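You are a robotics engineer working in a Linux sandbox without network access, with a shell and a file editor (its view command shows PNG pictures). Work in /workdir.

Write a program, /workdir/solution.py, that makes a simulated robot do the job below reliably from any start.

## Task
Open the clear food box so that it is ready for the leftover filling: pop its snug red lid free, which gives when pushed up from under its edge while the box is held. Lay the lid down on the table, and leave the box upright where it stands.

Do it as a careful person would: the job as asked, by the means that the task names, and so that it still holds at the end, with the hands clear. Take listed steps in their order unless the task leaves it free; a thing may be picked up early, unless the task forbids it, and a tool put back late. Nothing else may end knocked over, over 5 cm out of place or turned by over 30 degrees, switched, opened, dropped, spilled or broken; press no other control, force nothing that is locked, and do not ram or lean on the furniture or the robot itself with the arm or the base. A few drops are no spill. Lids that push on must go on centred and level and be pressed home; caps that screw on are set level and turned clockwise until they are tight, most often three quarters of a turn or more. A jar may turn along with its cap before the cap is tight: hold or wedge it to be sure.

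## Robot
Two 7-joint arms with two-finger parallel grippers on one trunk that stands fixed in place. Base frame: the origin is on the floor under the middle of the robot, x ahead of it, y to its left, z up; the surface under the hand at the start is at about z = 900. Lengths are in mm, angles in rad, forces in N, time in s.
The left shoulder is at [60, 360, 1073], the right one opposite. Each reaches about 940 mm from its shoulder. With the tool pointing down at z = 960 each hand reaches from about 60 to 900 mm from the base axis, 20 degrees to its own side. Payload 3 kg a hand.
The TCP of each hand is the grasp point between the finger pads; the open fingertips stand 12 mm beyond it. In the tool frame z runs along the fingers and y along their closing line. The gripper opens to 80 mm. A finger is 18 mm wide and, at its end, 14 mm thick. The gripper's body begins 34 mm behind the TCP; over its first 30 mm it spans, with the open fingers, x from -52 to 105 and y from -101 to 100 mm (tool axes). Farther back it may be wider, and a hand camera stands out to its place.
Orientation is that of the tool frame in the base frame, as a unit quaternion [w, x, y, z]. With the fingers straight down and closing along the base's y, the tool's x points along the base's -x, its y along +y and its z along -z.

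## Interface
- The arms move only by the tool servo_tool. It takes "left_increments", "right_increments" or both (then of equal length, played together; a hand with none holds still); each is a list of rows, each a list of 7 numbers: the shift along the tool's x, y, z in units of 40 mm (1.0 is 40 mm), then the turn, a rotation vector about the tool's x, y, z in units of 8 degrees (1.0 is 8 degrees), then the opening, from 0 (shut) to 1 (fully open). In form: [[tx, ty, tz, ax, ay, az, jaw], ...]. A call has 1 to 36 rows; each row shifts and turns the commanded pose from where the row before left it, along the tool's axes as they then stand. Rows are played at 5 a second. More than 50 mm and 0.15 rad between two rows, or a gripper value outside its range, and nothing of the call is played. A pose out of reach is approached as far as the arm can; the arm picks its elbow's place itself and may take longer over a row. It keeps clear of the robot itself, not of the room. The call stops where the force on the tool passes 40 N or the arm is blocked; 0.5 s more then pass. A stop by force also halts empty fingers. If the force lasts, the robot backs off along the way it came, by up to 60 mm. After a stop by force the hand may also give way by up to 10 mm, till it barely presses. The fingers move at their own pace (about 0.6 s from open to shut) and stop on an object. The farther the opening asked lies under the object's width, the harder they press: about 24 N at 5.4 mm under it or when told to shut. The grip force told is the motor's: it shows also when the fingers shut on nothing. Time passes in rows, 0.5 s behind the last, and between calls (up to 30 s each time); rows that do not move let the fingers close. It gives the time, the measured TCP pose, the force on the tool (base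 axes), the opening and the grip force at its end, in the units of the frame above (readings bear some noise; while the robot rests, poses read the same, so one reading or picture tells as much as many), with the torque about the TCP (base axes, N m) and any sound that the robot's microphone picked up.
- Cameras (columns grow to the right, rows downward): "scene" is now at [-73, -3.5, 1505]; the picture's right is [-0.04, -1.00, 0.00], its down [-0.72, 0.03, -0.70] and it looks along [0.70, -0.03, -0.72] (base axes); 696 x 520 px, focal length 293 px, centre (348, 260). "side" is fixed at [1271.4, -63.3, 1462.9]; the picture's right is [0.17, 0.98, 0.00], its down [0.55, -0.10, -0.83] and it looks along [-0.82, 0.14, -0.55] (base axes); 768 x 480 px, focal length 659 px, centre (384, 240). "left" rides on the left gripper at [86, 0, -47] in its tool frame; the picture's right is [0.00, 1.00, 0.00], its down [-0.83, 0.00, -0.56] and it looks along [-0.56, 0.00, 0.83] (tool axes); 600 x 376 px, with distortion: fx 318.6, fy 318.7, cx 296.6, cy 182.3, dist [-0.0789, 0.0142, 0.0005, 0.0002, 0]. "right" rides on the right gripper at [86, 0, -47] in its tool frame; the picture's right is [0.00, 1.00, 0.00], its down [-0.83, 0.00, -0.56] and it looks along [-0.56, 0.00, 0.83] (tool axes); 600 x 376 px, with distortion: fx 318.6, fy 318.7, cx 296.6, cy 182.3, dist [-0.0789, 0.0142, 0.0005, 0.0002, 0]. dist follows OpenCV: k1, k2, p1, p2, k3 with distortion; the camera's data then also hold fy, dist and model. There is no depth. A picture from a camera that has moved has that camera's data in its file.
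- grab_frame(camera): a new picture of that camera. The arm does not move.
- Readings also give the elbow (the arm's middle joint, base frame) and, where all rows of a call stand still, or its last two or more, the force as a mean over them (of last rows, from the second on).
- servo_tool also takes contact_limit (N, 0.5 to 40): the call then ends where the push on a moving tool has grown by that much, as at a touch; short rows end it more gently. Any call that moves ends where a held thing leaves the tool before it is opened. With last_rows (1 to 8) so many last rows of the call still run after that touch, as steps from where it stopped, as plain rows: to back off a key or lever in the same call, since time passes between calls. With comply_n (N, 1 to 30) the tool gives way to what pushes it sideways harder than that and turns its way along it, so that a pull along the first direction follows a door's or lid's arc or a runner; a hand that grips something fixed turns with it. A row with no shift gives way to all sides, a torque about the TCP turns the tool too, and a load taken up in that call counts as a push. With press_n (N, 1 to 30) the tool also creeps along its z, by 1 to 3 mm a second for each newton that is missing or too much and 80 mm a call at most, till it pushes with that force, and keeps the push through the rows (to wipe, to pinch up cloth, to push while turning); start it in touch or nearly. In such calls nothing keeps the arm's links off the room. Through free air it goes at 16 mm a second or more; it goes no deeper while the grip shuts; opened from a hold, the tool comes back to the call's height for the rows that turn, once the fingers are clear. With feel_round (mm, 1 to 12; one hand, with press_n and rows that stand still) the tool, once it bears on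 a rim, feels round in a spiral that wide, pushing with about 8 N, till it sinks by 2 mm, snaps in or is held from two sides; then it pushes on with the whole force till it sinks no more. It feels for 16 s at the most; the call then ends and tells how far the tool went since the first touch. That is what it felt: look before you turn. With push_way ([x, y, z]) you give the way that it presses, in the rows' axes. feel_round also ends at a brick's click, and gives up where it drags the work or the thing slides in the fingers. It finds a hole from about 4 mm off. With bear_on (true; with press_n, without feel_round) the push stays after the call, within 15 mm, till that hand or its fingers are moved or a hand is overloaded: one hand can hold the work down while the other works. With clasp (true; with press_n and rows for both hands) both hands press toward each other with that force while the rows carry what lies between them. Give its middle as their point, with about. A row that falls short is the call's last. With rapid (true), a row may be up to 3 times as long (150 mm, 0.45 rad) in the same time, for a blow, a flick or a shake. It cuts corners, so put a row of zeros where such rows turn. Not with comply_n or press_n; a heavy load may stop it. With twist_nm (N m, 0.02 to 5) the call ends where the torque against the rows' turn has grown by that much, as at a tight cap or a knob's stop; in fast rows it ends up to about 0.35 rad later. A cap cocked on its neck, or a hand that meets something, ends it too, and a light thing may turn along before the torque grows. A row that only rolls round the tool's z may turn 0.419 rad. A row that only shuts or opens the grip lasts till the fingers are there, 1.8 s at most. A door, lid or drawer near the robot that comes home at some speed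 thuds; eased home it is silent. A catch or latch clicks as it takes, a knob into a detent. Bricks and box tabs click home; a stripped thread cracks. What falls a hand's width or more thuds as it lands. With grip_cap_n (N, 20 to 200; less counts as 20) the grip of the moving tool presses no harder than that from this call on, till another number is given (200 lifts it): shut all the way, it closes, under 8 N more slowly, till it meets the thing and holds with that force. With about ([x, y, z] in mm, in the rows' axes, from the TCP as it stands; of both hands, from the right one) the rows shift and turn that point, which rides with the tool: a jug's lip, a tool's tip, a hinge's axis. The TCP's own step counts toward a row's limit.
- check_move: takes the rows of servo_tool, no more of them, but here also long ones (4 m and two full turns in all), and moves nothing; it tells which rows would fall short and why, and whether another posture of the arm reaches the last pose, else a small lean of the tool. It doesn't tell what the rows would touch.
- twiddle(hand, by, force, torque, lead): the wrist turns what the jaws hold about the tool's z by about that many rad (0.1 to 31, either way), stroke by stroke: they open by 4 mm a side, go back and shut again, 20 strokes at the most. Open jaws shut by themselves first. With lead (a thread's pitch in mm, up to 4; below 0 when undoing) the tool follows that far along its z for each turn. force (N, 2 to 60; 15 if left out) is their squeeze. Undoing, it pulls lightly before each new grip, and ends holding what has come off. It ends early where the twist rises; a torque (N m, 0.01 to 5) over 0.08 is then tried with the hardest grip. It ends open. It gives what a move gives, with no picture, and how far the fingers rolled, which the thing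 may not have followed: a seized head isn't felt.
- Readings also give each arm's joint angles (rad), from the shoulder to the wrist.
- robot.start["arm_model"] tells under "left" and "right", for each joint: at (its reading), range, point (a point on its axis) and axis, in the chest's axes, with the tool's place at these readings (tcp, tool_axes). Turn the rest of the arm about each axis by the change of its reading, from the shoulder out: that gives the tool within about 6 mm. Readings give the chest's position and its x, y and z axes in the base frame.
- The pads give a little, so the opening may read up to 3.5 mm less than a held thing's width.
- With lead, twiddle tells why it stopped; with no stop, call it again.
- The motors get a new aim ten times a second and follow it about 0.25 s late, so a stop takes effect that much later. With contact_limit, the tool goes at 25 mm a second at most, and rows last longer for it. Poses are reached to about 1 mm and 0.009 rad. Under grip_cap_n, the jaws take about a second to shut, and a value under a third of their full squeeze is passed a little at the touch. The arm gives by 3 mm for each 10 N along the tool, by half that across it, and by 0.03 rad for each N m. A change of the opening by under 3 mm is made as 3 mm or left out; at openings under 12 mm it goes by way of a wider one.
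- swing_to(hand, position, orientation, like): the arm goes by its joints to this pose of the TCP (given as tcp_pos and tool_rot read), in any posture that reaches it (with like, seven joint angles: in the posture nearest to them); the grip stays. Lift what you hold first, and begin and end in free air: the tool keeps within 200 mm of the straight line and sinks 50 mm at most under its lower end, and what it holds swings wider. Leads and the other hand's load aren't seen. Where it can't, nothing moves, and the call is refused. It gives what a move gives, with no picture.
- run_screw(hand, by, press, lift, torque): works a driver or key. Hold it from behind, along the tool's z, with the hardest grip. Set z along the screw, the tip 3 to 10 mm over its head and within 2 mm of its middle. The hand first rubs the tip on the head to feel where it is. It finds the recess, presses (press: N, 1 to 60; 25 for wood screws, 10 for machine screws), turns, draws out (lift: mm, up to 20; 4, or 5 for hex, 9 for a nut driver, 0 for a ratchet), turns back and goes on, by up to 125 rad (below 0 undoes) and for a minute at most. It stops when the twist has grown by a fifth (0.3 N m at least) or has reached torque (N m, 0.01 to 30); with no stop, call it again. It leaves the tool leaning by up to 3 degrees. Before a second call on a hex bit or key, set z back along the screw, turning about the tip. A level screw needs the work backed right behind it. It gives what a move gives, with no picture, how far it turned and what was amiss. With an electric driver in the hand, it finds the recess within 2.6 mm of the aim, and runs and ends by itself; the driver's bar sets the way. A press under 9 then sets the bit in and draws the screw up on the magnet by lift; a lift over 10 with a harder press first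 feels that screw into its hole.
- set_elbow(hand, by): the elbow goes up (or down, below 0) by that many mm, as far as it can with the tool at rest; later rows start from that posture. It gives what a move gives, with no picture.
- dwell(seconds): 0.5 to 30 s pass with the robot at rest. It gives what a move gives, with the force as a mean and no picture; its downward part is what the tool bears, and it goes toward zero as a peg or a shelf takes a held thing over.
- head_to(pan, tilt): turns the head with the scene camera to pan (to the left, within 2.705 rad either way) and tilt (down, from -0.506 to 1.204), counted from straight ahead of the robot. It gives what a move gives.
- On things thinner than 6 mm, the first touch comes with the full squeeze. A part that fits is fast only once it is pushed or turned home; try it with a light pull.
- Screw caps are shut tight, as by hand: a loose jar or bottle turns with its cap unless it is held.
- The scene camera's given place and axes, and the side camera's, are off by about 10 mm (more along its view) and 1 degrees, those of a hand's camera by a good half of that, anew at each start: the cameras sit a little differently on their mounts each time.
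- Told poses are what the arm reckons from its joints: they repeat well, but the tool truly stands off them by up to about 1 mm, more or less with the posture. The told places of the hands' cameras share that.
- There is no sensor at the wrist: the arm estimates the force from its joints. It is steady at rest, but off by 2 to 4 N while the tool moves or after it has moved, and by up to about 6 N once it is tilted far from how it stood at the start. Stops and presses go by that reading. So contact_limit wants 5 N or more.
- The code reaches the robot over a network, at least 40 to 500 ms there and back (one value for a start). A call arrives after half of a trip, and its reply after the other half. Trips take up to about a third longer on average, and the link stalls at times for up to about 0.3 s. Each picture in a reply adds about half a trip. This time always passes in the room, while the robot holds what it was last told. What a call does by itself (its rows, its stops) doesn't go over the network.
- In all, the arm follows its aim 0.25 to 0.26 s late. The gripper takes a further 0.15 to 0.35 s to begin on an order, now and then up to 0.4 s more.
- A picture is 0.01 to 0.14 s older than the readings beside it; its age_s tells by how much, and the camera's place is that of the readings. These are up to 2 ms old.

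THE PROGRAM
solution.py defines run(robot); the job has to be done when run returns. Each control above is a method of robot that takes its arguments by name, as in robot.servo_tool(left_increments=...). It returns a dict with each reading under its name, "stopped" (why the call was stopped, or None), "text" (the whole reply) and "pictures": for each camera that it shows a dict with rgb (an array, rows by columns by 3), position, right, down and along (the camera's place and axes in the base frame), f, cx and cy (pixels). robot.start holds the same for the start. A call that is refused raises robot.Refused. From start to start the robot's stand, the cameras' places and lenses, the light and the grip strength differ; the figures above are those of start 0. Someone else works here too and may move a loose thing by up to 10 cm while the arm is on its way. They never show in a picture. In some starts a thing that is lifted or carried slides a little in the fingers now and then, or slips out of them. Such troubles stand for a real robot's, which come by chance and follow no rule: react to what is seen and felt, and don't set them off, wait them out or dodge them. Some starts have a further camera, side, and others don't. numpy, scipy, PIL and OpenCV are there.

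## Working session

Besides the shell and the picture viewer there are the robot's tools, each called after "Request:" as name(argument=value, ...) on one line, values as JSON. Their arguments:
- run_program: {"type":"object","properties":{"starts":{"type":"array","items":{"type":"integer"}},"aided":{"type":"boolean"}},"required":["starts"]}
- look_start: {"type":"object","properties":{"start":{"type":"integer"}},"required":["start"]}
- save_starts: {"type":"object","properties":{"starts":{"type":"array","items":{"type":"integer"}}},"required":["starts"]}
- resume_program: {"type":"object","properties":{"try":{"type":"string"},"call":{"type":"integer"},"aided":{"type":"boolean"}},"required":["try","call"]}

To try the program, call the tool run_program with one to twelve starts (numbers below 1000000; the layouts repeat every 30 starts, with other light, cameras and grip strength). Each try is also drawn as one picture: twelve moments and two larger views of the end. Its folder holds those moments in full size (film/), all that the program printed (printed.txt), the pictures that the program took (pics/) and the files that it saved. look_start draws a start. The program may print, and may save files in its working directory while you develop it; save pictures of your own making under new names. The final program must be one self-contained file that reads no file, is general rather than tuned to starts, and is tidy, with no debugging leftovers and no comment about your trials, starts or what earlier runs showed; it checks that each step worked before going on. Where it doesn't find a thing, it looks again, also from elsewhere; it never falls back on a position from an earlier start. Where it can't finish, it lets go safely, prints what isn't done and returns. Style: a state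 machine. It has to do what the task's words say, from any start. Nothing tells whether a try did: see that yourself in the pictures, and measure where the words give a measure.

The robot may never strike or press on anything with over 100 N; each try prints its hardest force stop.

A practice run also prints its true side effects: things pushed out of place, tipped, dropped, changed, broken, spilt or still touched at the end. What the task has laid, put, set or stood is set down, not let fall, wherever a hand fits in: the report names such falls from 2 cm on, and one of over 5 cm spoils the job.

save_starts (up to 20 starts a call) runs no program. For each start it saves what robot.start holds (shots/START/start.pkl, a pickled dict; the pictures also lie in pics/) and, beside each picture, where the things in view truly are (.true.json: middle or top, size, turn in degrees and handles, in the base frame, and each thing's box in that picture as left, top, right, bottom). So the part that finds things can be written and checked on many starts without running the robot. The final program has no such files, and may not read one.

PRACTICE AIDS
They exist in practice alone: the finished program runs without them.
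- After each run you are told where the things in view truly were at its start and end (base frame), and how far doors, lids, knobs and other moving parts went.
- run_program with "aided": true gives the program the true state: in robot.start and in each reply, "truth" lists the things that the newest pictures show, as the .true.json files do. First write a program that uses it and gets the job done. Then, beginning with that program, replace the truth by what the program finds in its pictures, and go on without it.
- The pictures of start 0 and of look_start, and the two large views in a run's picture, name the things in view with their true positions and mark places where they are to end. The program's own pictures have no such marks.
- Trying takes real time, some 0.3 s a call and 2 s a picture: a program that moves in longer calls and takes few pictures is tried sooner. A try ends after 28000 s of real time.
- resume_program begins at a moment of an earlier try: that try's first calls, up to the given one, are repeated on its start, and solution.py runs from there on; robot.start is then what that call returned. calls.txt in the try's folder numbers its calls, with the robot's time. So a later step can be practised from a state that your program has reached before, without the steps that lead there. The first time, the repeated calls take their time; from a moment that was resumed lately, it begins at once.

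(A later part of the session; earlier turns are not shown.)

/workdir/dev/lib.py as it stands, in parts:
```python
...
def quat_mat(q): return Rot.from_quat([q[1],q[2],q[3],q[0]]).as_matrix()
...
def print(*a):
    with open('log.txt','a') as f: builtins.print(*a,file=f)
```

View /tmp/a.png

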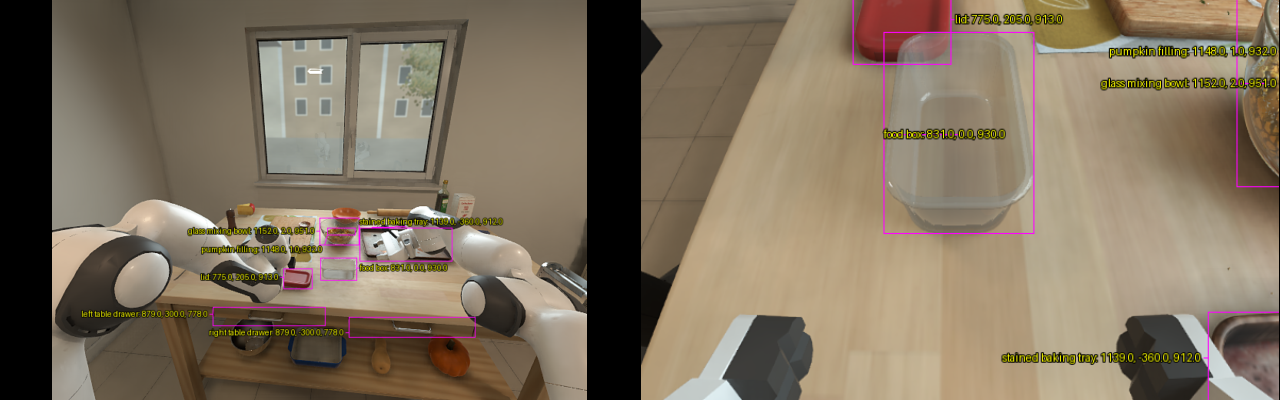

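```bash
cd /workdir; ls; ls dev runs | head -80; cat dev/lib.py; cat dev/aided1.py
```

```text
dev
pics
runs
shots
solution.py
start0
dev:
aided1.py
kin.py
lib.py
log.sh
ortho.py
sheet.py
t1.py

runs:
003_start0
004_start0
005_start0
006_start0
007_start0
008_start0
009_start0
009_start1
009_start10
009_start11
009_start2
009_start3
009_start4
009_start5
009_start6
009_start7
009_start8
009_start9
010_start8
011_start12
011_start13
011_start14
011_start15
011_start16
011_start17
011_start18
011_start19
011_start20
011_start21
import numpy as np, cv2, time
from scipy.spatial.transform import Rotation as Rot, Slerp

def unit(v):
    v=np.asarray(v,float); return v/np.linalg.norm(v)
def quat_mat(q): return Rot.from_quat([q[1],q[2],q[3],q[0]]).as_matrix()
def mat_quat(R):
    x,y,z,w=Rot.from_matrix(R).as_quat(); return [float(w),float(x),float(y),float(z)]
def rot(axis,deg): return Rot.from_rotvec(unit(axis)*np.radians(deg)).as_matrix()
def tool(az,pitch,roll=0):
    """z heads az deg (from +x to +y), pitch deg below the horizontal; roll 0: camera below/behind, 180: camera above."""
    a,p=np.radians([az,pitch])
    z=np.array([np.cos(a)*np.cos(p),np.sin(a)*np.cos(p),-np.sin(p)])
    y=np.array([-np.sin(a),np.cos(a),0]); x=np.cross(y,z)
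    return np.c_[x,y,z]@rot([0,0,1],roll)

class Bot:
    def __init__(s,robot):
        s.r=robot; s.last=robot.start
        s.jaw={h:min(1.0,robot.start[h+'_opening']/80) for h in('left','right')}
    def pose(s,h): return np.array(s.last[h+'_tcp_pos'],float),quat_mat(s.last[h+'_tool_rot'])
    def rows(s,p0,R0,p1,R1,jaw,mm=30,rad=0.12,n=None):
        rv=Rot.from_matrix(R0.T@R1).as_rotvec()
        n=n or max(1,int(np.ceil(max(np.linalg.norm(p1-p0)/mm,np.linalg.norm(rv)/rad))))
        out=[];R=R0;dR=Rot.from_rotvec(rv/n).as_matrix()
        for i in range(n):
            out.append([*(R.T@(p1-p0)/n/40),*(rv/n/np.radians(8)),jaw]); R=R@dR
        return [[float(v) for v in r] for r in out]
    def call(s,name,**k):
        s.last=getattr(s.r,name)(**k); return s.last
    def move(s,h,p=None,R=None,jaw=None,mm=30,rad=0.12,n=None,still=0,**k):
        p0,R0=s.pose(h)
        p=p0 if p is None else np.array(p,float); R=R0 if R is None else R
        if jaw is not None: s.jaw[h]=jaw
        rows=s.rows(p0,R0,p,R,s.jaw[h],mm,rad,n)+[[0,0,0,0,0,0,s.jaw[h]]]*still
        for i in range(0,len(rows),36):
            s.call('servo_tool',**{h+'_increments':rows[i:i+36]},**k)
            if s.last['stopped']: break
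        s.show(h,p,R)
        return s.last
    def swing(s,h,p,R,like=None):
        k={} if like is None else {'like':[float(v) for v in like]}
        s.call('swing_to',hand=h,position=[float(v) for v in p],orientation=mat_quat(R),**k); s.show(h,p,R)
    def show(s,h,p=None,R=None):
        q,Q=s.pose(h); L=s.last
        e='' if p is None else f"err {np.round(q-p,1)} {np.degrees(Rot.from_matrix(R.T@Q).magnitude()):.1f}deg"
        o='left' if h=='right' else 'right'
        print(f"{L['time']} {h[0]} {q} {e} F{L[h+'_wrist_force']} oF{L[o+'_wrist_force']} op {L[h+'_opening']}/{L[o+'_opening']} g {L[h+'_grip_force']}", L['stopped'] or '', *[k+':'+str(L[k]) for k in L if 'sound' in k or 'hear' in k])
    def pic(s,c): return s.r.grab_frame(camera=c)['pictures'][c]
    def truth(s,tag=''):
        T={t['name']:t for t in s.last.get('truth',[]) } if isinstance(s.last.get('truth'),list) else {t['name']:t for t in s.last['truth']['things']}
        print('      ',tag,*[f"{n[:4]} {[int(v) for v in T[n]['centre']]} y{T[n]['yaw']:.0f} t{T[n]['tilt']} z{[int(v) for v in T[n]['foot_top_z']]}" for n in('food box','lid') if n in T])
        for l in s.last['text'].split('\n'):
            if any(w in l.lower() for w in('sound','heard','click','pop','thud')): print('   SOUND',l)
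        return T
import builtins
def print(*a):
    with open('log.txt','a') as f: builtins.print(*a,file=f)

def run(robot):
    b=Bot(robot)
    def box():
        T=b.truth(); t=T.get('food box') or T['lid']; return np.array([*t['centre'][:2],900.]),t['yaw']+90
    b.pic('scene'); b.call('dwell',seconds=0.5)
    c,yaw=box()
    def H(s,h=33): 
        return c+rot([0,0,1],yaw)@[0,-s,h],tool(90+yaw,26,180)
    def Pn(back=0,th=43,d=3.5):
        R=tool(yaw,th,90); A=c+rot([0,0,1],yaw)@[-49,5,51]
        return A+R[:,1]*10.3+R[:,2]*(d-12-back),R
    b.move('left',jaw=0.5,still=1)
    b.swing('right',*H(170,140),like=[0.16,0.89,0.15,1.28,1.13,1.03,1.16]); c,yaw=box()
    b.swing('left',*Pn(120),like=[0.36,0.47,0.07,1.79,-1.2,0.5,0]); c,yaw=box()
    for _ in range(3):
        b.move('right',*H(130,60)); o=c; c,yaw=box()
        if np.linalg.norm(o-c)>3: continue
        b.move('right',*H(110)); o=c; c,yaw=box()
        if np.linalg.norm(o-c)<3: break
    b.move('right',*H(80),mm=8); box()
    b.move('right',*H(63),mm=4); box()
    b.move('right',jaw=0,still=2); c,yaw=box()
    b.move('left',*Pn(25)); c,yaw=box()
    b.move('left',*Pn(0),mm=5); box()
    b.move('left',jaw=0,still=2); box()
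    P,R=Pn(0)
    b.move('left',P+[0,0,12],R,mm=2); box()
    b.move('left',P+[0,0,30],R,mm=4); box()
    A=c+[-49-60,215,0]; R2=tool(0,56,90)
    def at(a,R): return A+[0,0,a]+R[:,1]*10+R[:,2]*(3.5-12),R
    b.move('left',*at(81,tool(0,43,90)),mm=15); box()
    b.move('left',*at(33,R2),mm=8); box()
    b.move('left',*at(25,R2),mm=3); box()
    b.move('left',jaw=0.4,still=2); box()
    p,_=b.pose('left')
    b.move('left',p+[-12,0,3],mm=4); box()
    b.move('left',p+[-40,0,90]); box()
    b.move('right',jaw=1,still=2); box()
    b.move('right',*H(120),mm=8); box()
    b.move('right',*H(170,140)); box()
```

```bash
cd /workdir; cat dev/kin.py dev/ortho.py dev/sheet.py dev/log.sh; ls shots/0 shots/0/pics; cat shots/0/pics/*scene.true.json | head -c 3000
```

```text
import numpy as np, pickle
from scipy.spatial.transform import Rotation as Rot
from scipy.optimize import least_squares
d=pickle.load(open('/workdir/shots/0/start.pkl','rb'))
def rodr(a,t):
    K=np.array([[0,-a[2],a[1]],[a[2],0,-a[0]],[-a[1],a[0],0]]);return np.eye(3)+np.sin(t)*K+(1-np.cos(t))*K@K
class Arm:
    def __init__(s,h,d=d):
        m=d['arm_model'][h]; s.at=np.array(m['at']); s.rng=np.array(m['range'])
        c=np.array(d['chest position']); s.pt=np.array(m['point'])+c; s.ax=np.array(m['axis']); s.ax/=np.linalg.norm(s.ax,axis=1)[:,None]
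        s.tcp=np.array(m['tcp'])+c; s.R=np.array(m['tool_axes']).T
    def fk(s,q,full=False):
        R=np.eye(3);t=np.zeros(3);P=[];A=[]
        for i in range(7):
            P.append(R@s.pt[i]+t);A.append(R@s.ax[i])
            Ri=rodr(s.ax[i],q[i]-s.at[i]); t=R@(s.pt[i]-Ri@s.pt[i])+t; R=R@Ri
        if full: return R@s.tcp+t,R@s.R,np.array(P),np.array(A)
        return R@s.tcp+t,R@s.R
    def ik(s,p,R,q0=None,margin=0.05,it=150):
        q=np.array(s.at if q0 is None else q0,float)
        lo,hi=s.rng[:,0]+margin,s.rng[:,1]-margin
        for _ in range(it):
            x,Q,P,A=s.fk(q,True)
            e=np.r_[(p-x)/300,Rot.from_matrix(R@Q.T).as_rotvec()]
            if np.linalg.norm(e)<5e-4: break
            J=np.r_[np.cross(A,x-P).T/300,A.T]
            free=np.ones(7,bool)
            for k in range(3):
                Jf=J*free
                dq=Jf.T@np.linalg.solve(Jf@Jf.T+1e-3*np.eye(6),e)
                bad=((q<=lo+1e-6)&(dq<0))|((q>=hi-1e-6)&(dq>0))
                if not bad.any(): break
                free&=~bad
            dq*=min(1,0.3/np.abs(dq).max())
            q=np.clip(q+dq,lo,hi)
        return q,np.linalg.norm(e[:3])*300,np.linalg.norm(e[3:])
import numpy as np, cv2, pickle
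def project(c,P):
    d=np.asarray(P,float)-c['position']
    z=d@c['along']; z=np.where(z>1,z,np.nan)
    x=d@c['right']/z; y=d@c['down']/z
    if 'dist' in c:
        k1,k2,p1,p2,k3=c['dist']; r2=x*x+y*y; g=1+k1*r2+k2*r2**2+k3*r2**3
        x,y=x*g+2*p1*x*y+p2*(r2+2*x*x), y*g+p1*(r2+2*y*y)+2*p2*x*y
    return np.stack([c['cx']+c['f']*x,c['cy']+c.get('fy',c['f'])*y],-1)
if __name__=='__main__':
    X,Y=np.meshgrid(np.arange(1150,450,-2.),np.arange(600,-600,-2.),indexing='ij')
    rows=[]
    for s in (0,1,2):
        d=pickle.load(open(f'/workdir/shots/{s}/start.pkl','rb')); r=[]
        for n in('scene','left','right'):
            c=d['pictures'][n]
            uv=np.nan_to_num(project(c,np.stack([X,Y,0*X+900],-1)),nan=-9).astype('f4')
            im=cv2.remap(c['rgb'],uv[...,0],uv[...,1],cv2.INTER_LINEAR)
            for x in range(500,1150,100): cv2.line(im,(0,(1150-x)//2),(600,(1150-x)//2),(0,0,255),1); cv2.putText(im,str(x),(0,(1150-x)//2),0,.4,(0,0,255))
            for y in range(-400,600,200): cv2.line(im,((600-y)//2,0),((600-y)//2,350),(0,0,255),1); cv2.putText(im,str(y),((600-y)//2,345),0,.4,(0,0,255))
            r.append(im)
        rows.append(np.hstack(r))
    cv2.imwrite('/tmp/a.png',np.vstack(rows)[...,::-1])
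import sys,glob
from PIL import Image
run=sys.argv[1]; flip=len(sys.argv)>2 and sys.argv[2]=='flip'
fs=sorted(f for f in glob.glob(f'/workdir/runs/{run}*/pics/*.png') if not f.split('/')[-1].startswith('000'))
sel=sys.argv[3:] 
if sel: fs=[fs[int(i)] for i in sel]
w,h=(750,470)
W=Image.new('RGB',(2*w,h*((len(fs)+1)//2)))
for k,n in enumerate(fs):
    im=Image.open(n)
    if flip and 'side' not in n and 'scene' not in n: im=im.rotate(180)
    W.paste(im.resize((w,h),Image.BICUBIC),((k%2)*w,(k//2)*h))
W.save('/tmp/a.png'); print([f.split('/')[-1] for f in fs])
#!/bin/bash
grep -v SOUND /workdir/runs/$1*/log.txt | sed -E 's/err \[[^]]*\] [0-9.]+deg//' | awk '/^      /{printf "%s\n",$0; next}{printf "\n%s",$0}' | tr -s ' ' | grep -v '^$'
shots/0:
pics
start.pkl

shots/0/pics:
000_left.json
000_left.png
000_left.true.json
000_right.json
000_right.png
000_right.true.json
000_scene.json
000_scene.png
000_scene.true.json
000_side.json
000_side.png
000_side.true.json
{"time_s": 0.0, "things": [{"name": "food box", "centre": [780.0, 50.0, 930.0], "size": [162.0, 90.0, 61.0], "yaw": -90.0, "tilt": 0, "foot_top_z": [900.0, 961.0], "box": [300, 203, 344, 214]}, {"name": "lid", "centre": [780.0, 50.0, 959.0], "size": [170.0, 98.0, 17.0], "yaw": -90.0, "tilt": 0, "foot_top_z": [951.0, 968.0], "box": [295, 184, 347, 204]}]}
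```

View /workdir/start0/pics/000_scene.png

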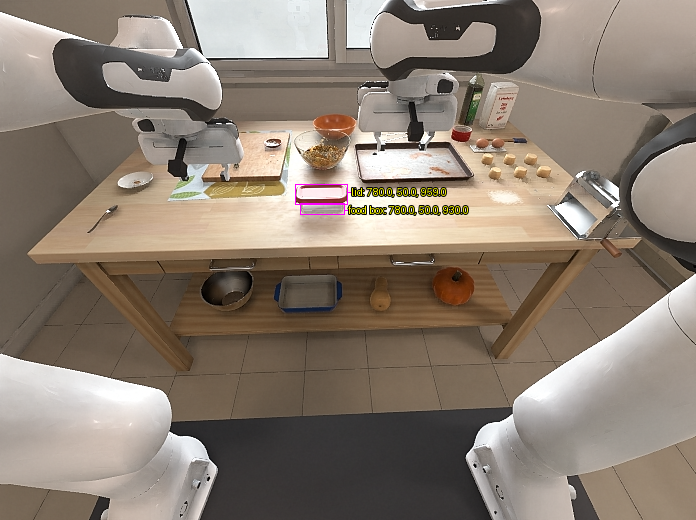

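View /workdir/start0/pics/000_side.png

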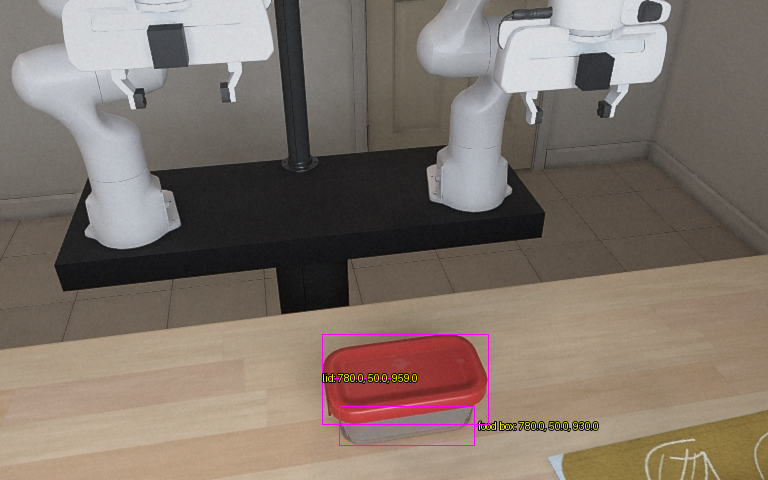

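View /workdir/runs/011_start19/film.png

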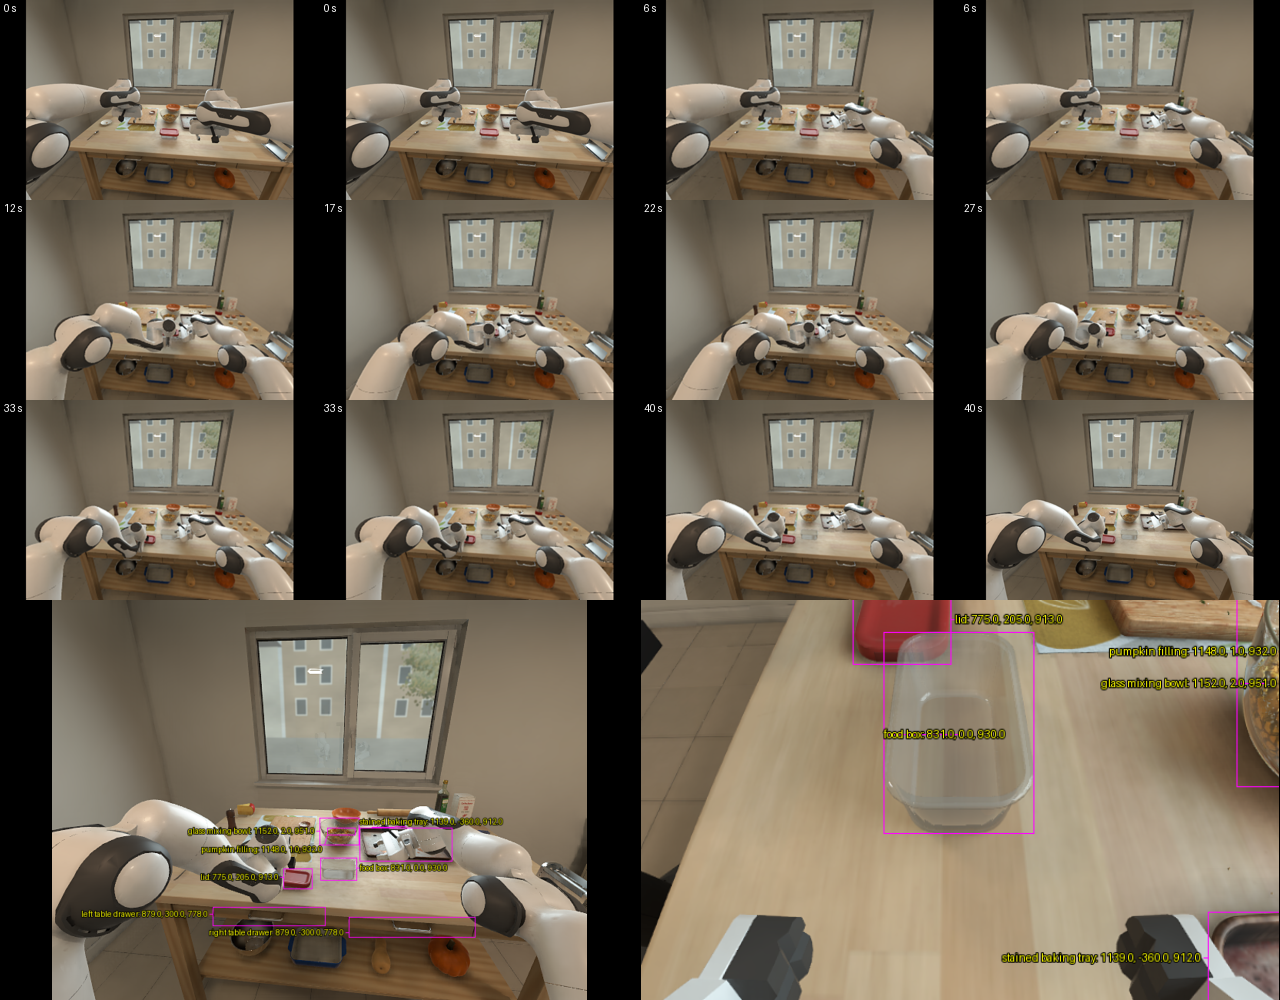

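```bash
cd /workdir; cat > /tmp/m.py <<'E'
import pickle,numpy as np,sys,cv2
sys.path.insert(0,'dev'); from lib import quat_mat
from builtins import print
ims=[]
for s in range(12):
    d=pickle.load(open(f'shots/{s}/start.pkl','rb'))
    for h in('left','right'):
        c=d['pictures'][h]; R=quat_mat(d[h+'_tool_rot']); p=np.array(d[h+'_tcp_pos'])
        print(s,h,np.round(R.T@(np.array(c['position'])-p),1),np.round(R.T@c['along'],3),np.round(R.T@c['right'],3),c['f'],c['fy'],c['cx'],c['cy'],c['dist'][:2],c['rgb'].shape, list(c) if s==0 else '')
        if s<6: ims.append(c['rgb'])
W=np.vstack([np.hstack(ims[i:i+3]) for i in range(0,12,3)])
cv2.imwrite('/tmp/a.png',W[...,::-1])
E
python /tmp/m.py
```

```text
0 left [ 86.5   0.7 -47. ] [-0.563 -0.001  0.826] [-0.001  1.     0.   ] 318.6 318.7 296.6 182.3 [-0.0789  0.0142] (376, 600, 3) ['position', 'right', 'down', 'along', 'f', 'cx', 'cy', 'fy', 'dist', 'model', 'age_s', 'rgb']
0 right [ 86.   -0.3 -47.2] [-0.563 -0.002  0.827] [-0.002  1.     0.001] 318.6 318.7 296.6 182.3 [-0.0789  0.0142] (376, 600, 3) ['position', 'right', 'down', 'along', 'f', 'cx', 'cy', 'fy', 'dist', 'model', 'age_s', 'rgb']
1 left [ 86.    0.5 -46.9] [-0.562 -0.     0.827] [0. 1. 0.] 318.6 318.7 296.6 182.3 [-0.0789  0.0142] (376, 600, 3) 
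1 right [ 86.6  -0.5 -47.3] [-0.562  0.     0.827] [-0.  1. -0.] 318.6 318.7 296.6 182.3 [-0.0789  0.0142] (376, 600, 3) 
2 left [ 86.2  -0.2 -47.4] [-0.562 -0.     0.827] [-0.001  1.    -0.   ] 318.6 318.7 296.6 182.3 [-0.0789  0.0142] (376, 600, 3) 
2 right [ 85.4  -0.7 -47.2] [-0.562  0.     0.827] [ 0.  1. -0.] 318.6 318.7 296.6 182.3 [-0.0789  0.0142] (376, 600, 3) 
3 left [ 85.1   0.  -47.2] [-0.563 -0.     0.827] [-0.001  1.    -0.   ] 318.6 318.7 296.6 182.3 [-0.0789  0.0142] (376, 600, 3) 
3 right [ 85.9   0.8 -47.4] [-0.562 -0.001  0.827] [-0.001  1.     0.   ] 318.6 318.7 296.6 182.3 [-0.0789  0.0142] (376, 600, 3) 
4 left [ 86.3   0.8 -47.4] [-0.563  0.001  0.827] [0.002 1.    0.   ] 318.6 318.7 296.6 182.3 [-0.0789  0.0142] (376, 600, 3) 
4 right [ 86.3  -0.5 -47.3] [-0.563  0.001  0.826] [ 0.001  1.    -0.001] 318.6 318.7 296.6 182.3 [-0.0789  0.0142] (376, 600, 3) 
5 left [ 86.6  -0.4 -47.3] [-0.563 -0.001  0.826] [-0.001  1.     0.   ] 318.6 318.7 296.6 182.3 [-0.0789  0.0142] (376, 600, 3) 
5 right [ 85.4  -0.3 -47.4] [-0.562  0.     0.827] [-0.     1.    -0.001] 318.6 318.7 296.6 182.3 [-0.0789  0.0142] (376, 600, 3) 
6 left [ 86.1   1.3 -47.1] [-0.564  0.     0.826] [-0.001  1.    -0.001] 318.6 318.7 296.6 182.3 [-0.0789  0.0142] (376, 600, 3) 
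6 right [ 86.6  -0.6 -47.2] [-0.564  0.     0.826] [-0.001  1.    -0.001] 318.6 318.7 296.6 182.3 [-0.0789  0.0142] (376, 600, 3) 
7 left [ 86.3   0.8 -47.5] [-0.564  0.     0.826] [0.001 1.    0.001] 318.6 318.7 296.6 182.3 [-0.0789  0.0142] (376, 600, 3) 
7 right [ 86.3  -0.6 -47.3] [-0.563 -0.     0.826] [0.001 1.    0.001] 318.6 318.7 296.6 182.3 [-0.0789  0.0142] (376, 600, 3) 
8 left [ 86.   -1.1 -47.2] [-0.564  0.002  0.826] [ 0.001  1.    -0.001] 318.6 318.7 296.6 182.3 [-0.0789  0.0142] (376, 600, 3) 
8 right [ 84.8   0.1 -47.3] [-0.563  0.002  0.826] [ 0.     1.    -0.002] 318.6 318.7 296.6 182.3 [-0.0789  0.0142] (376, 600, 3) 
9 left [ 86.6  -0.3 -47.4] [-0.563 -0.001  0.827] [0.    1.    0.001] 318.6 318.7 296.6 182.3 [-0.0789  0.0142] (376, 600, 3) 
9 right [ 85.7  -0.4 -47.2] [-0.562 -0.001  0.827] [-0.     1.     0.001] 318.6 318.7 296.6 182.3 [-0.0789  0.0142] (376, 600, 3) 
10 left [ 85.9  -1.1 -47.3] [-0.562 -0.001  0.827] [-0.002  1.     0.   ] 318.6 318.7 296.6 182.3 [-0.0789  0.0142] (376, 600, 3) 
10 right [ 85.    0.2 -47.5] [-0.561 -0.     0.828] [-0.001  1.    -0.   ] 318.6 318.7 296.6 182.3 [-0.0789  0.0142] (376, 600, 3) 
11 left [ 86.3  -1.2 -47.3] [-0.564  0.     0.826] [ 0.001  1.    -0.   ] 318.6 318.7 296.6 182.3 [-0.0789  0.0142] (376, 600, 3) 
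11 right [ 84.6   0.1 -47.5] [-0.563 -0.001  0.826] [-0.001  1.     0.   ] 318.6 318.7 296.6 182.3 [-0.0789  0.0142] (376, 600, 3) 
```

View /tmp/a.png

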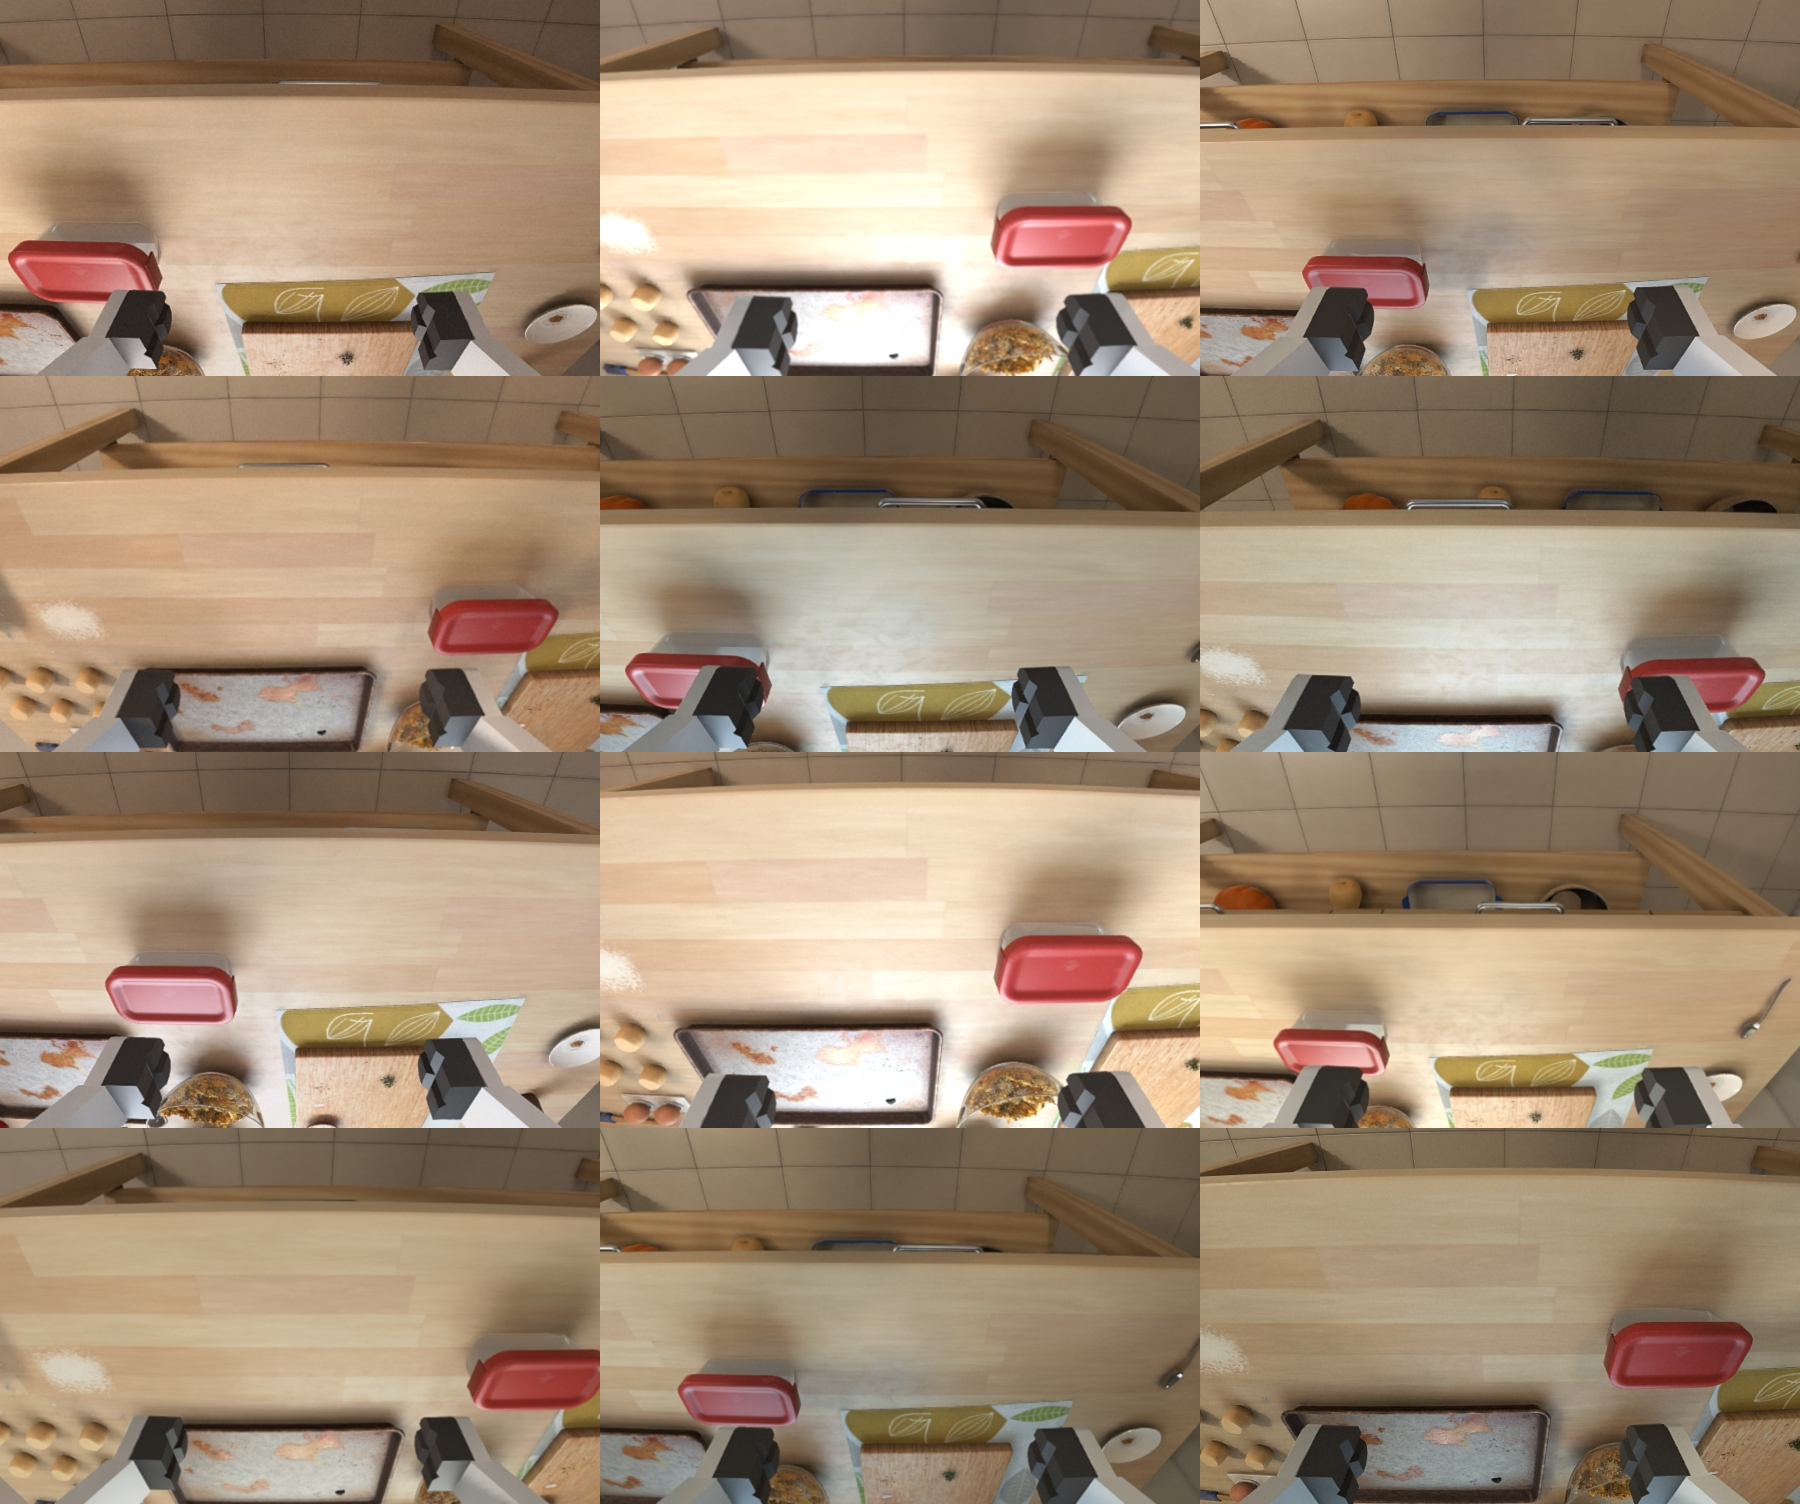

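```bash
cd /workdir; cat > /tmp/m.py <<'E'
import pickle,numpy as np,sys,cv2
rows=[]
for s,h in ((5,'left'),(3,'left'),(2,'right')):
    d=pickle.load(open(f'shots/{s}/start.pkl','rb'))
    im=d['pictures'][h]['rgb']
    im=(255*(im/255.)**0.6).astype('u1')
    a=im[266:376,70:220]; b=im[266:376,385:535]
    rows.append(cv2.resize(np.hstack([a,b]),None,fx=5,fy=5,interpolation=cv2.INTER_CUBIC))
cv2.imwrite('/tmp/a.png',np.vstack(rows)[...,::-1])
E
python /tmp/m.py; ls runs/011_start19/pics; cat runs/011_start19/pics/*json | head -c 1500
```

```text
000_left.json
000_left.png
000_right.json
000_right.png
000_scene.json
000_scene.png
000_side.json
000_side.png
001_scene.json
001_scene.png
{"position": [527.4, 287.8, 1229.7], "right": [0.001, 1.0, -0.0009], "down": [0.8268, -0.0004, 0.5625], "along": [0.5625, -0.0012, -0.8268], "f": 318.6, "cx": 296.6, "cy": 182.3, "fy": 318.7, "dist": [-0.0789, 0.0142, 0.0005, 0.0002, 0], "model": "radial", "age_s": 0.048}{"position": [416.3, -210.4, 1204.8], "right": [0.0002, 1.0, -0.0013], "down": [0.8273, 0.0005, 0.5617], "along": [0.5617, -0.0012, -0.8274], "f": 318.6, "cx": 296.6, "cy": 182.3, "fy": 318.7, "dist": [-0.0789, 0.0142, 0.0005, 0.0002, 0], "model": "radial", "age_s": 0.023}{"position": [-57.1, 9.1, 1550.4], "right": [0.0847, -0.9964, 0.0], "down": [-0.3423, -0.0291, -0.9391], "along": [0.9358, 0.0795, -0.3435], "f": 289.3, "cx": 348.0, "cy": 260.0, "age_s": 0.054}{"position": [1299.0, -156.7, 1487.6], "right": [0.2541, 0.9672, 0.0], "down": [0.5667, -0.1489, -0.8103], "along": [-0.7837, 0.2059, -0.586], "f": 659.4, "cx": 384.0, "cy": 240.0, "age_s": 0.053}{"position": [-57.1, 9.1, 1550.4], "right": [0.0847, -0.9964, 0.0], "down": [-0.3423, -0.0291, -0.9391], "along": [0.9358, 0.0795, -0.3436], "f": 289.3, "cx": 348.0, "cy":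 260.0, "age_s": 0.044}
```

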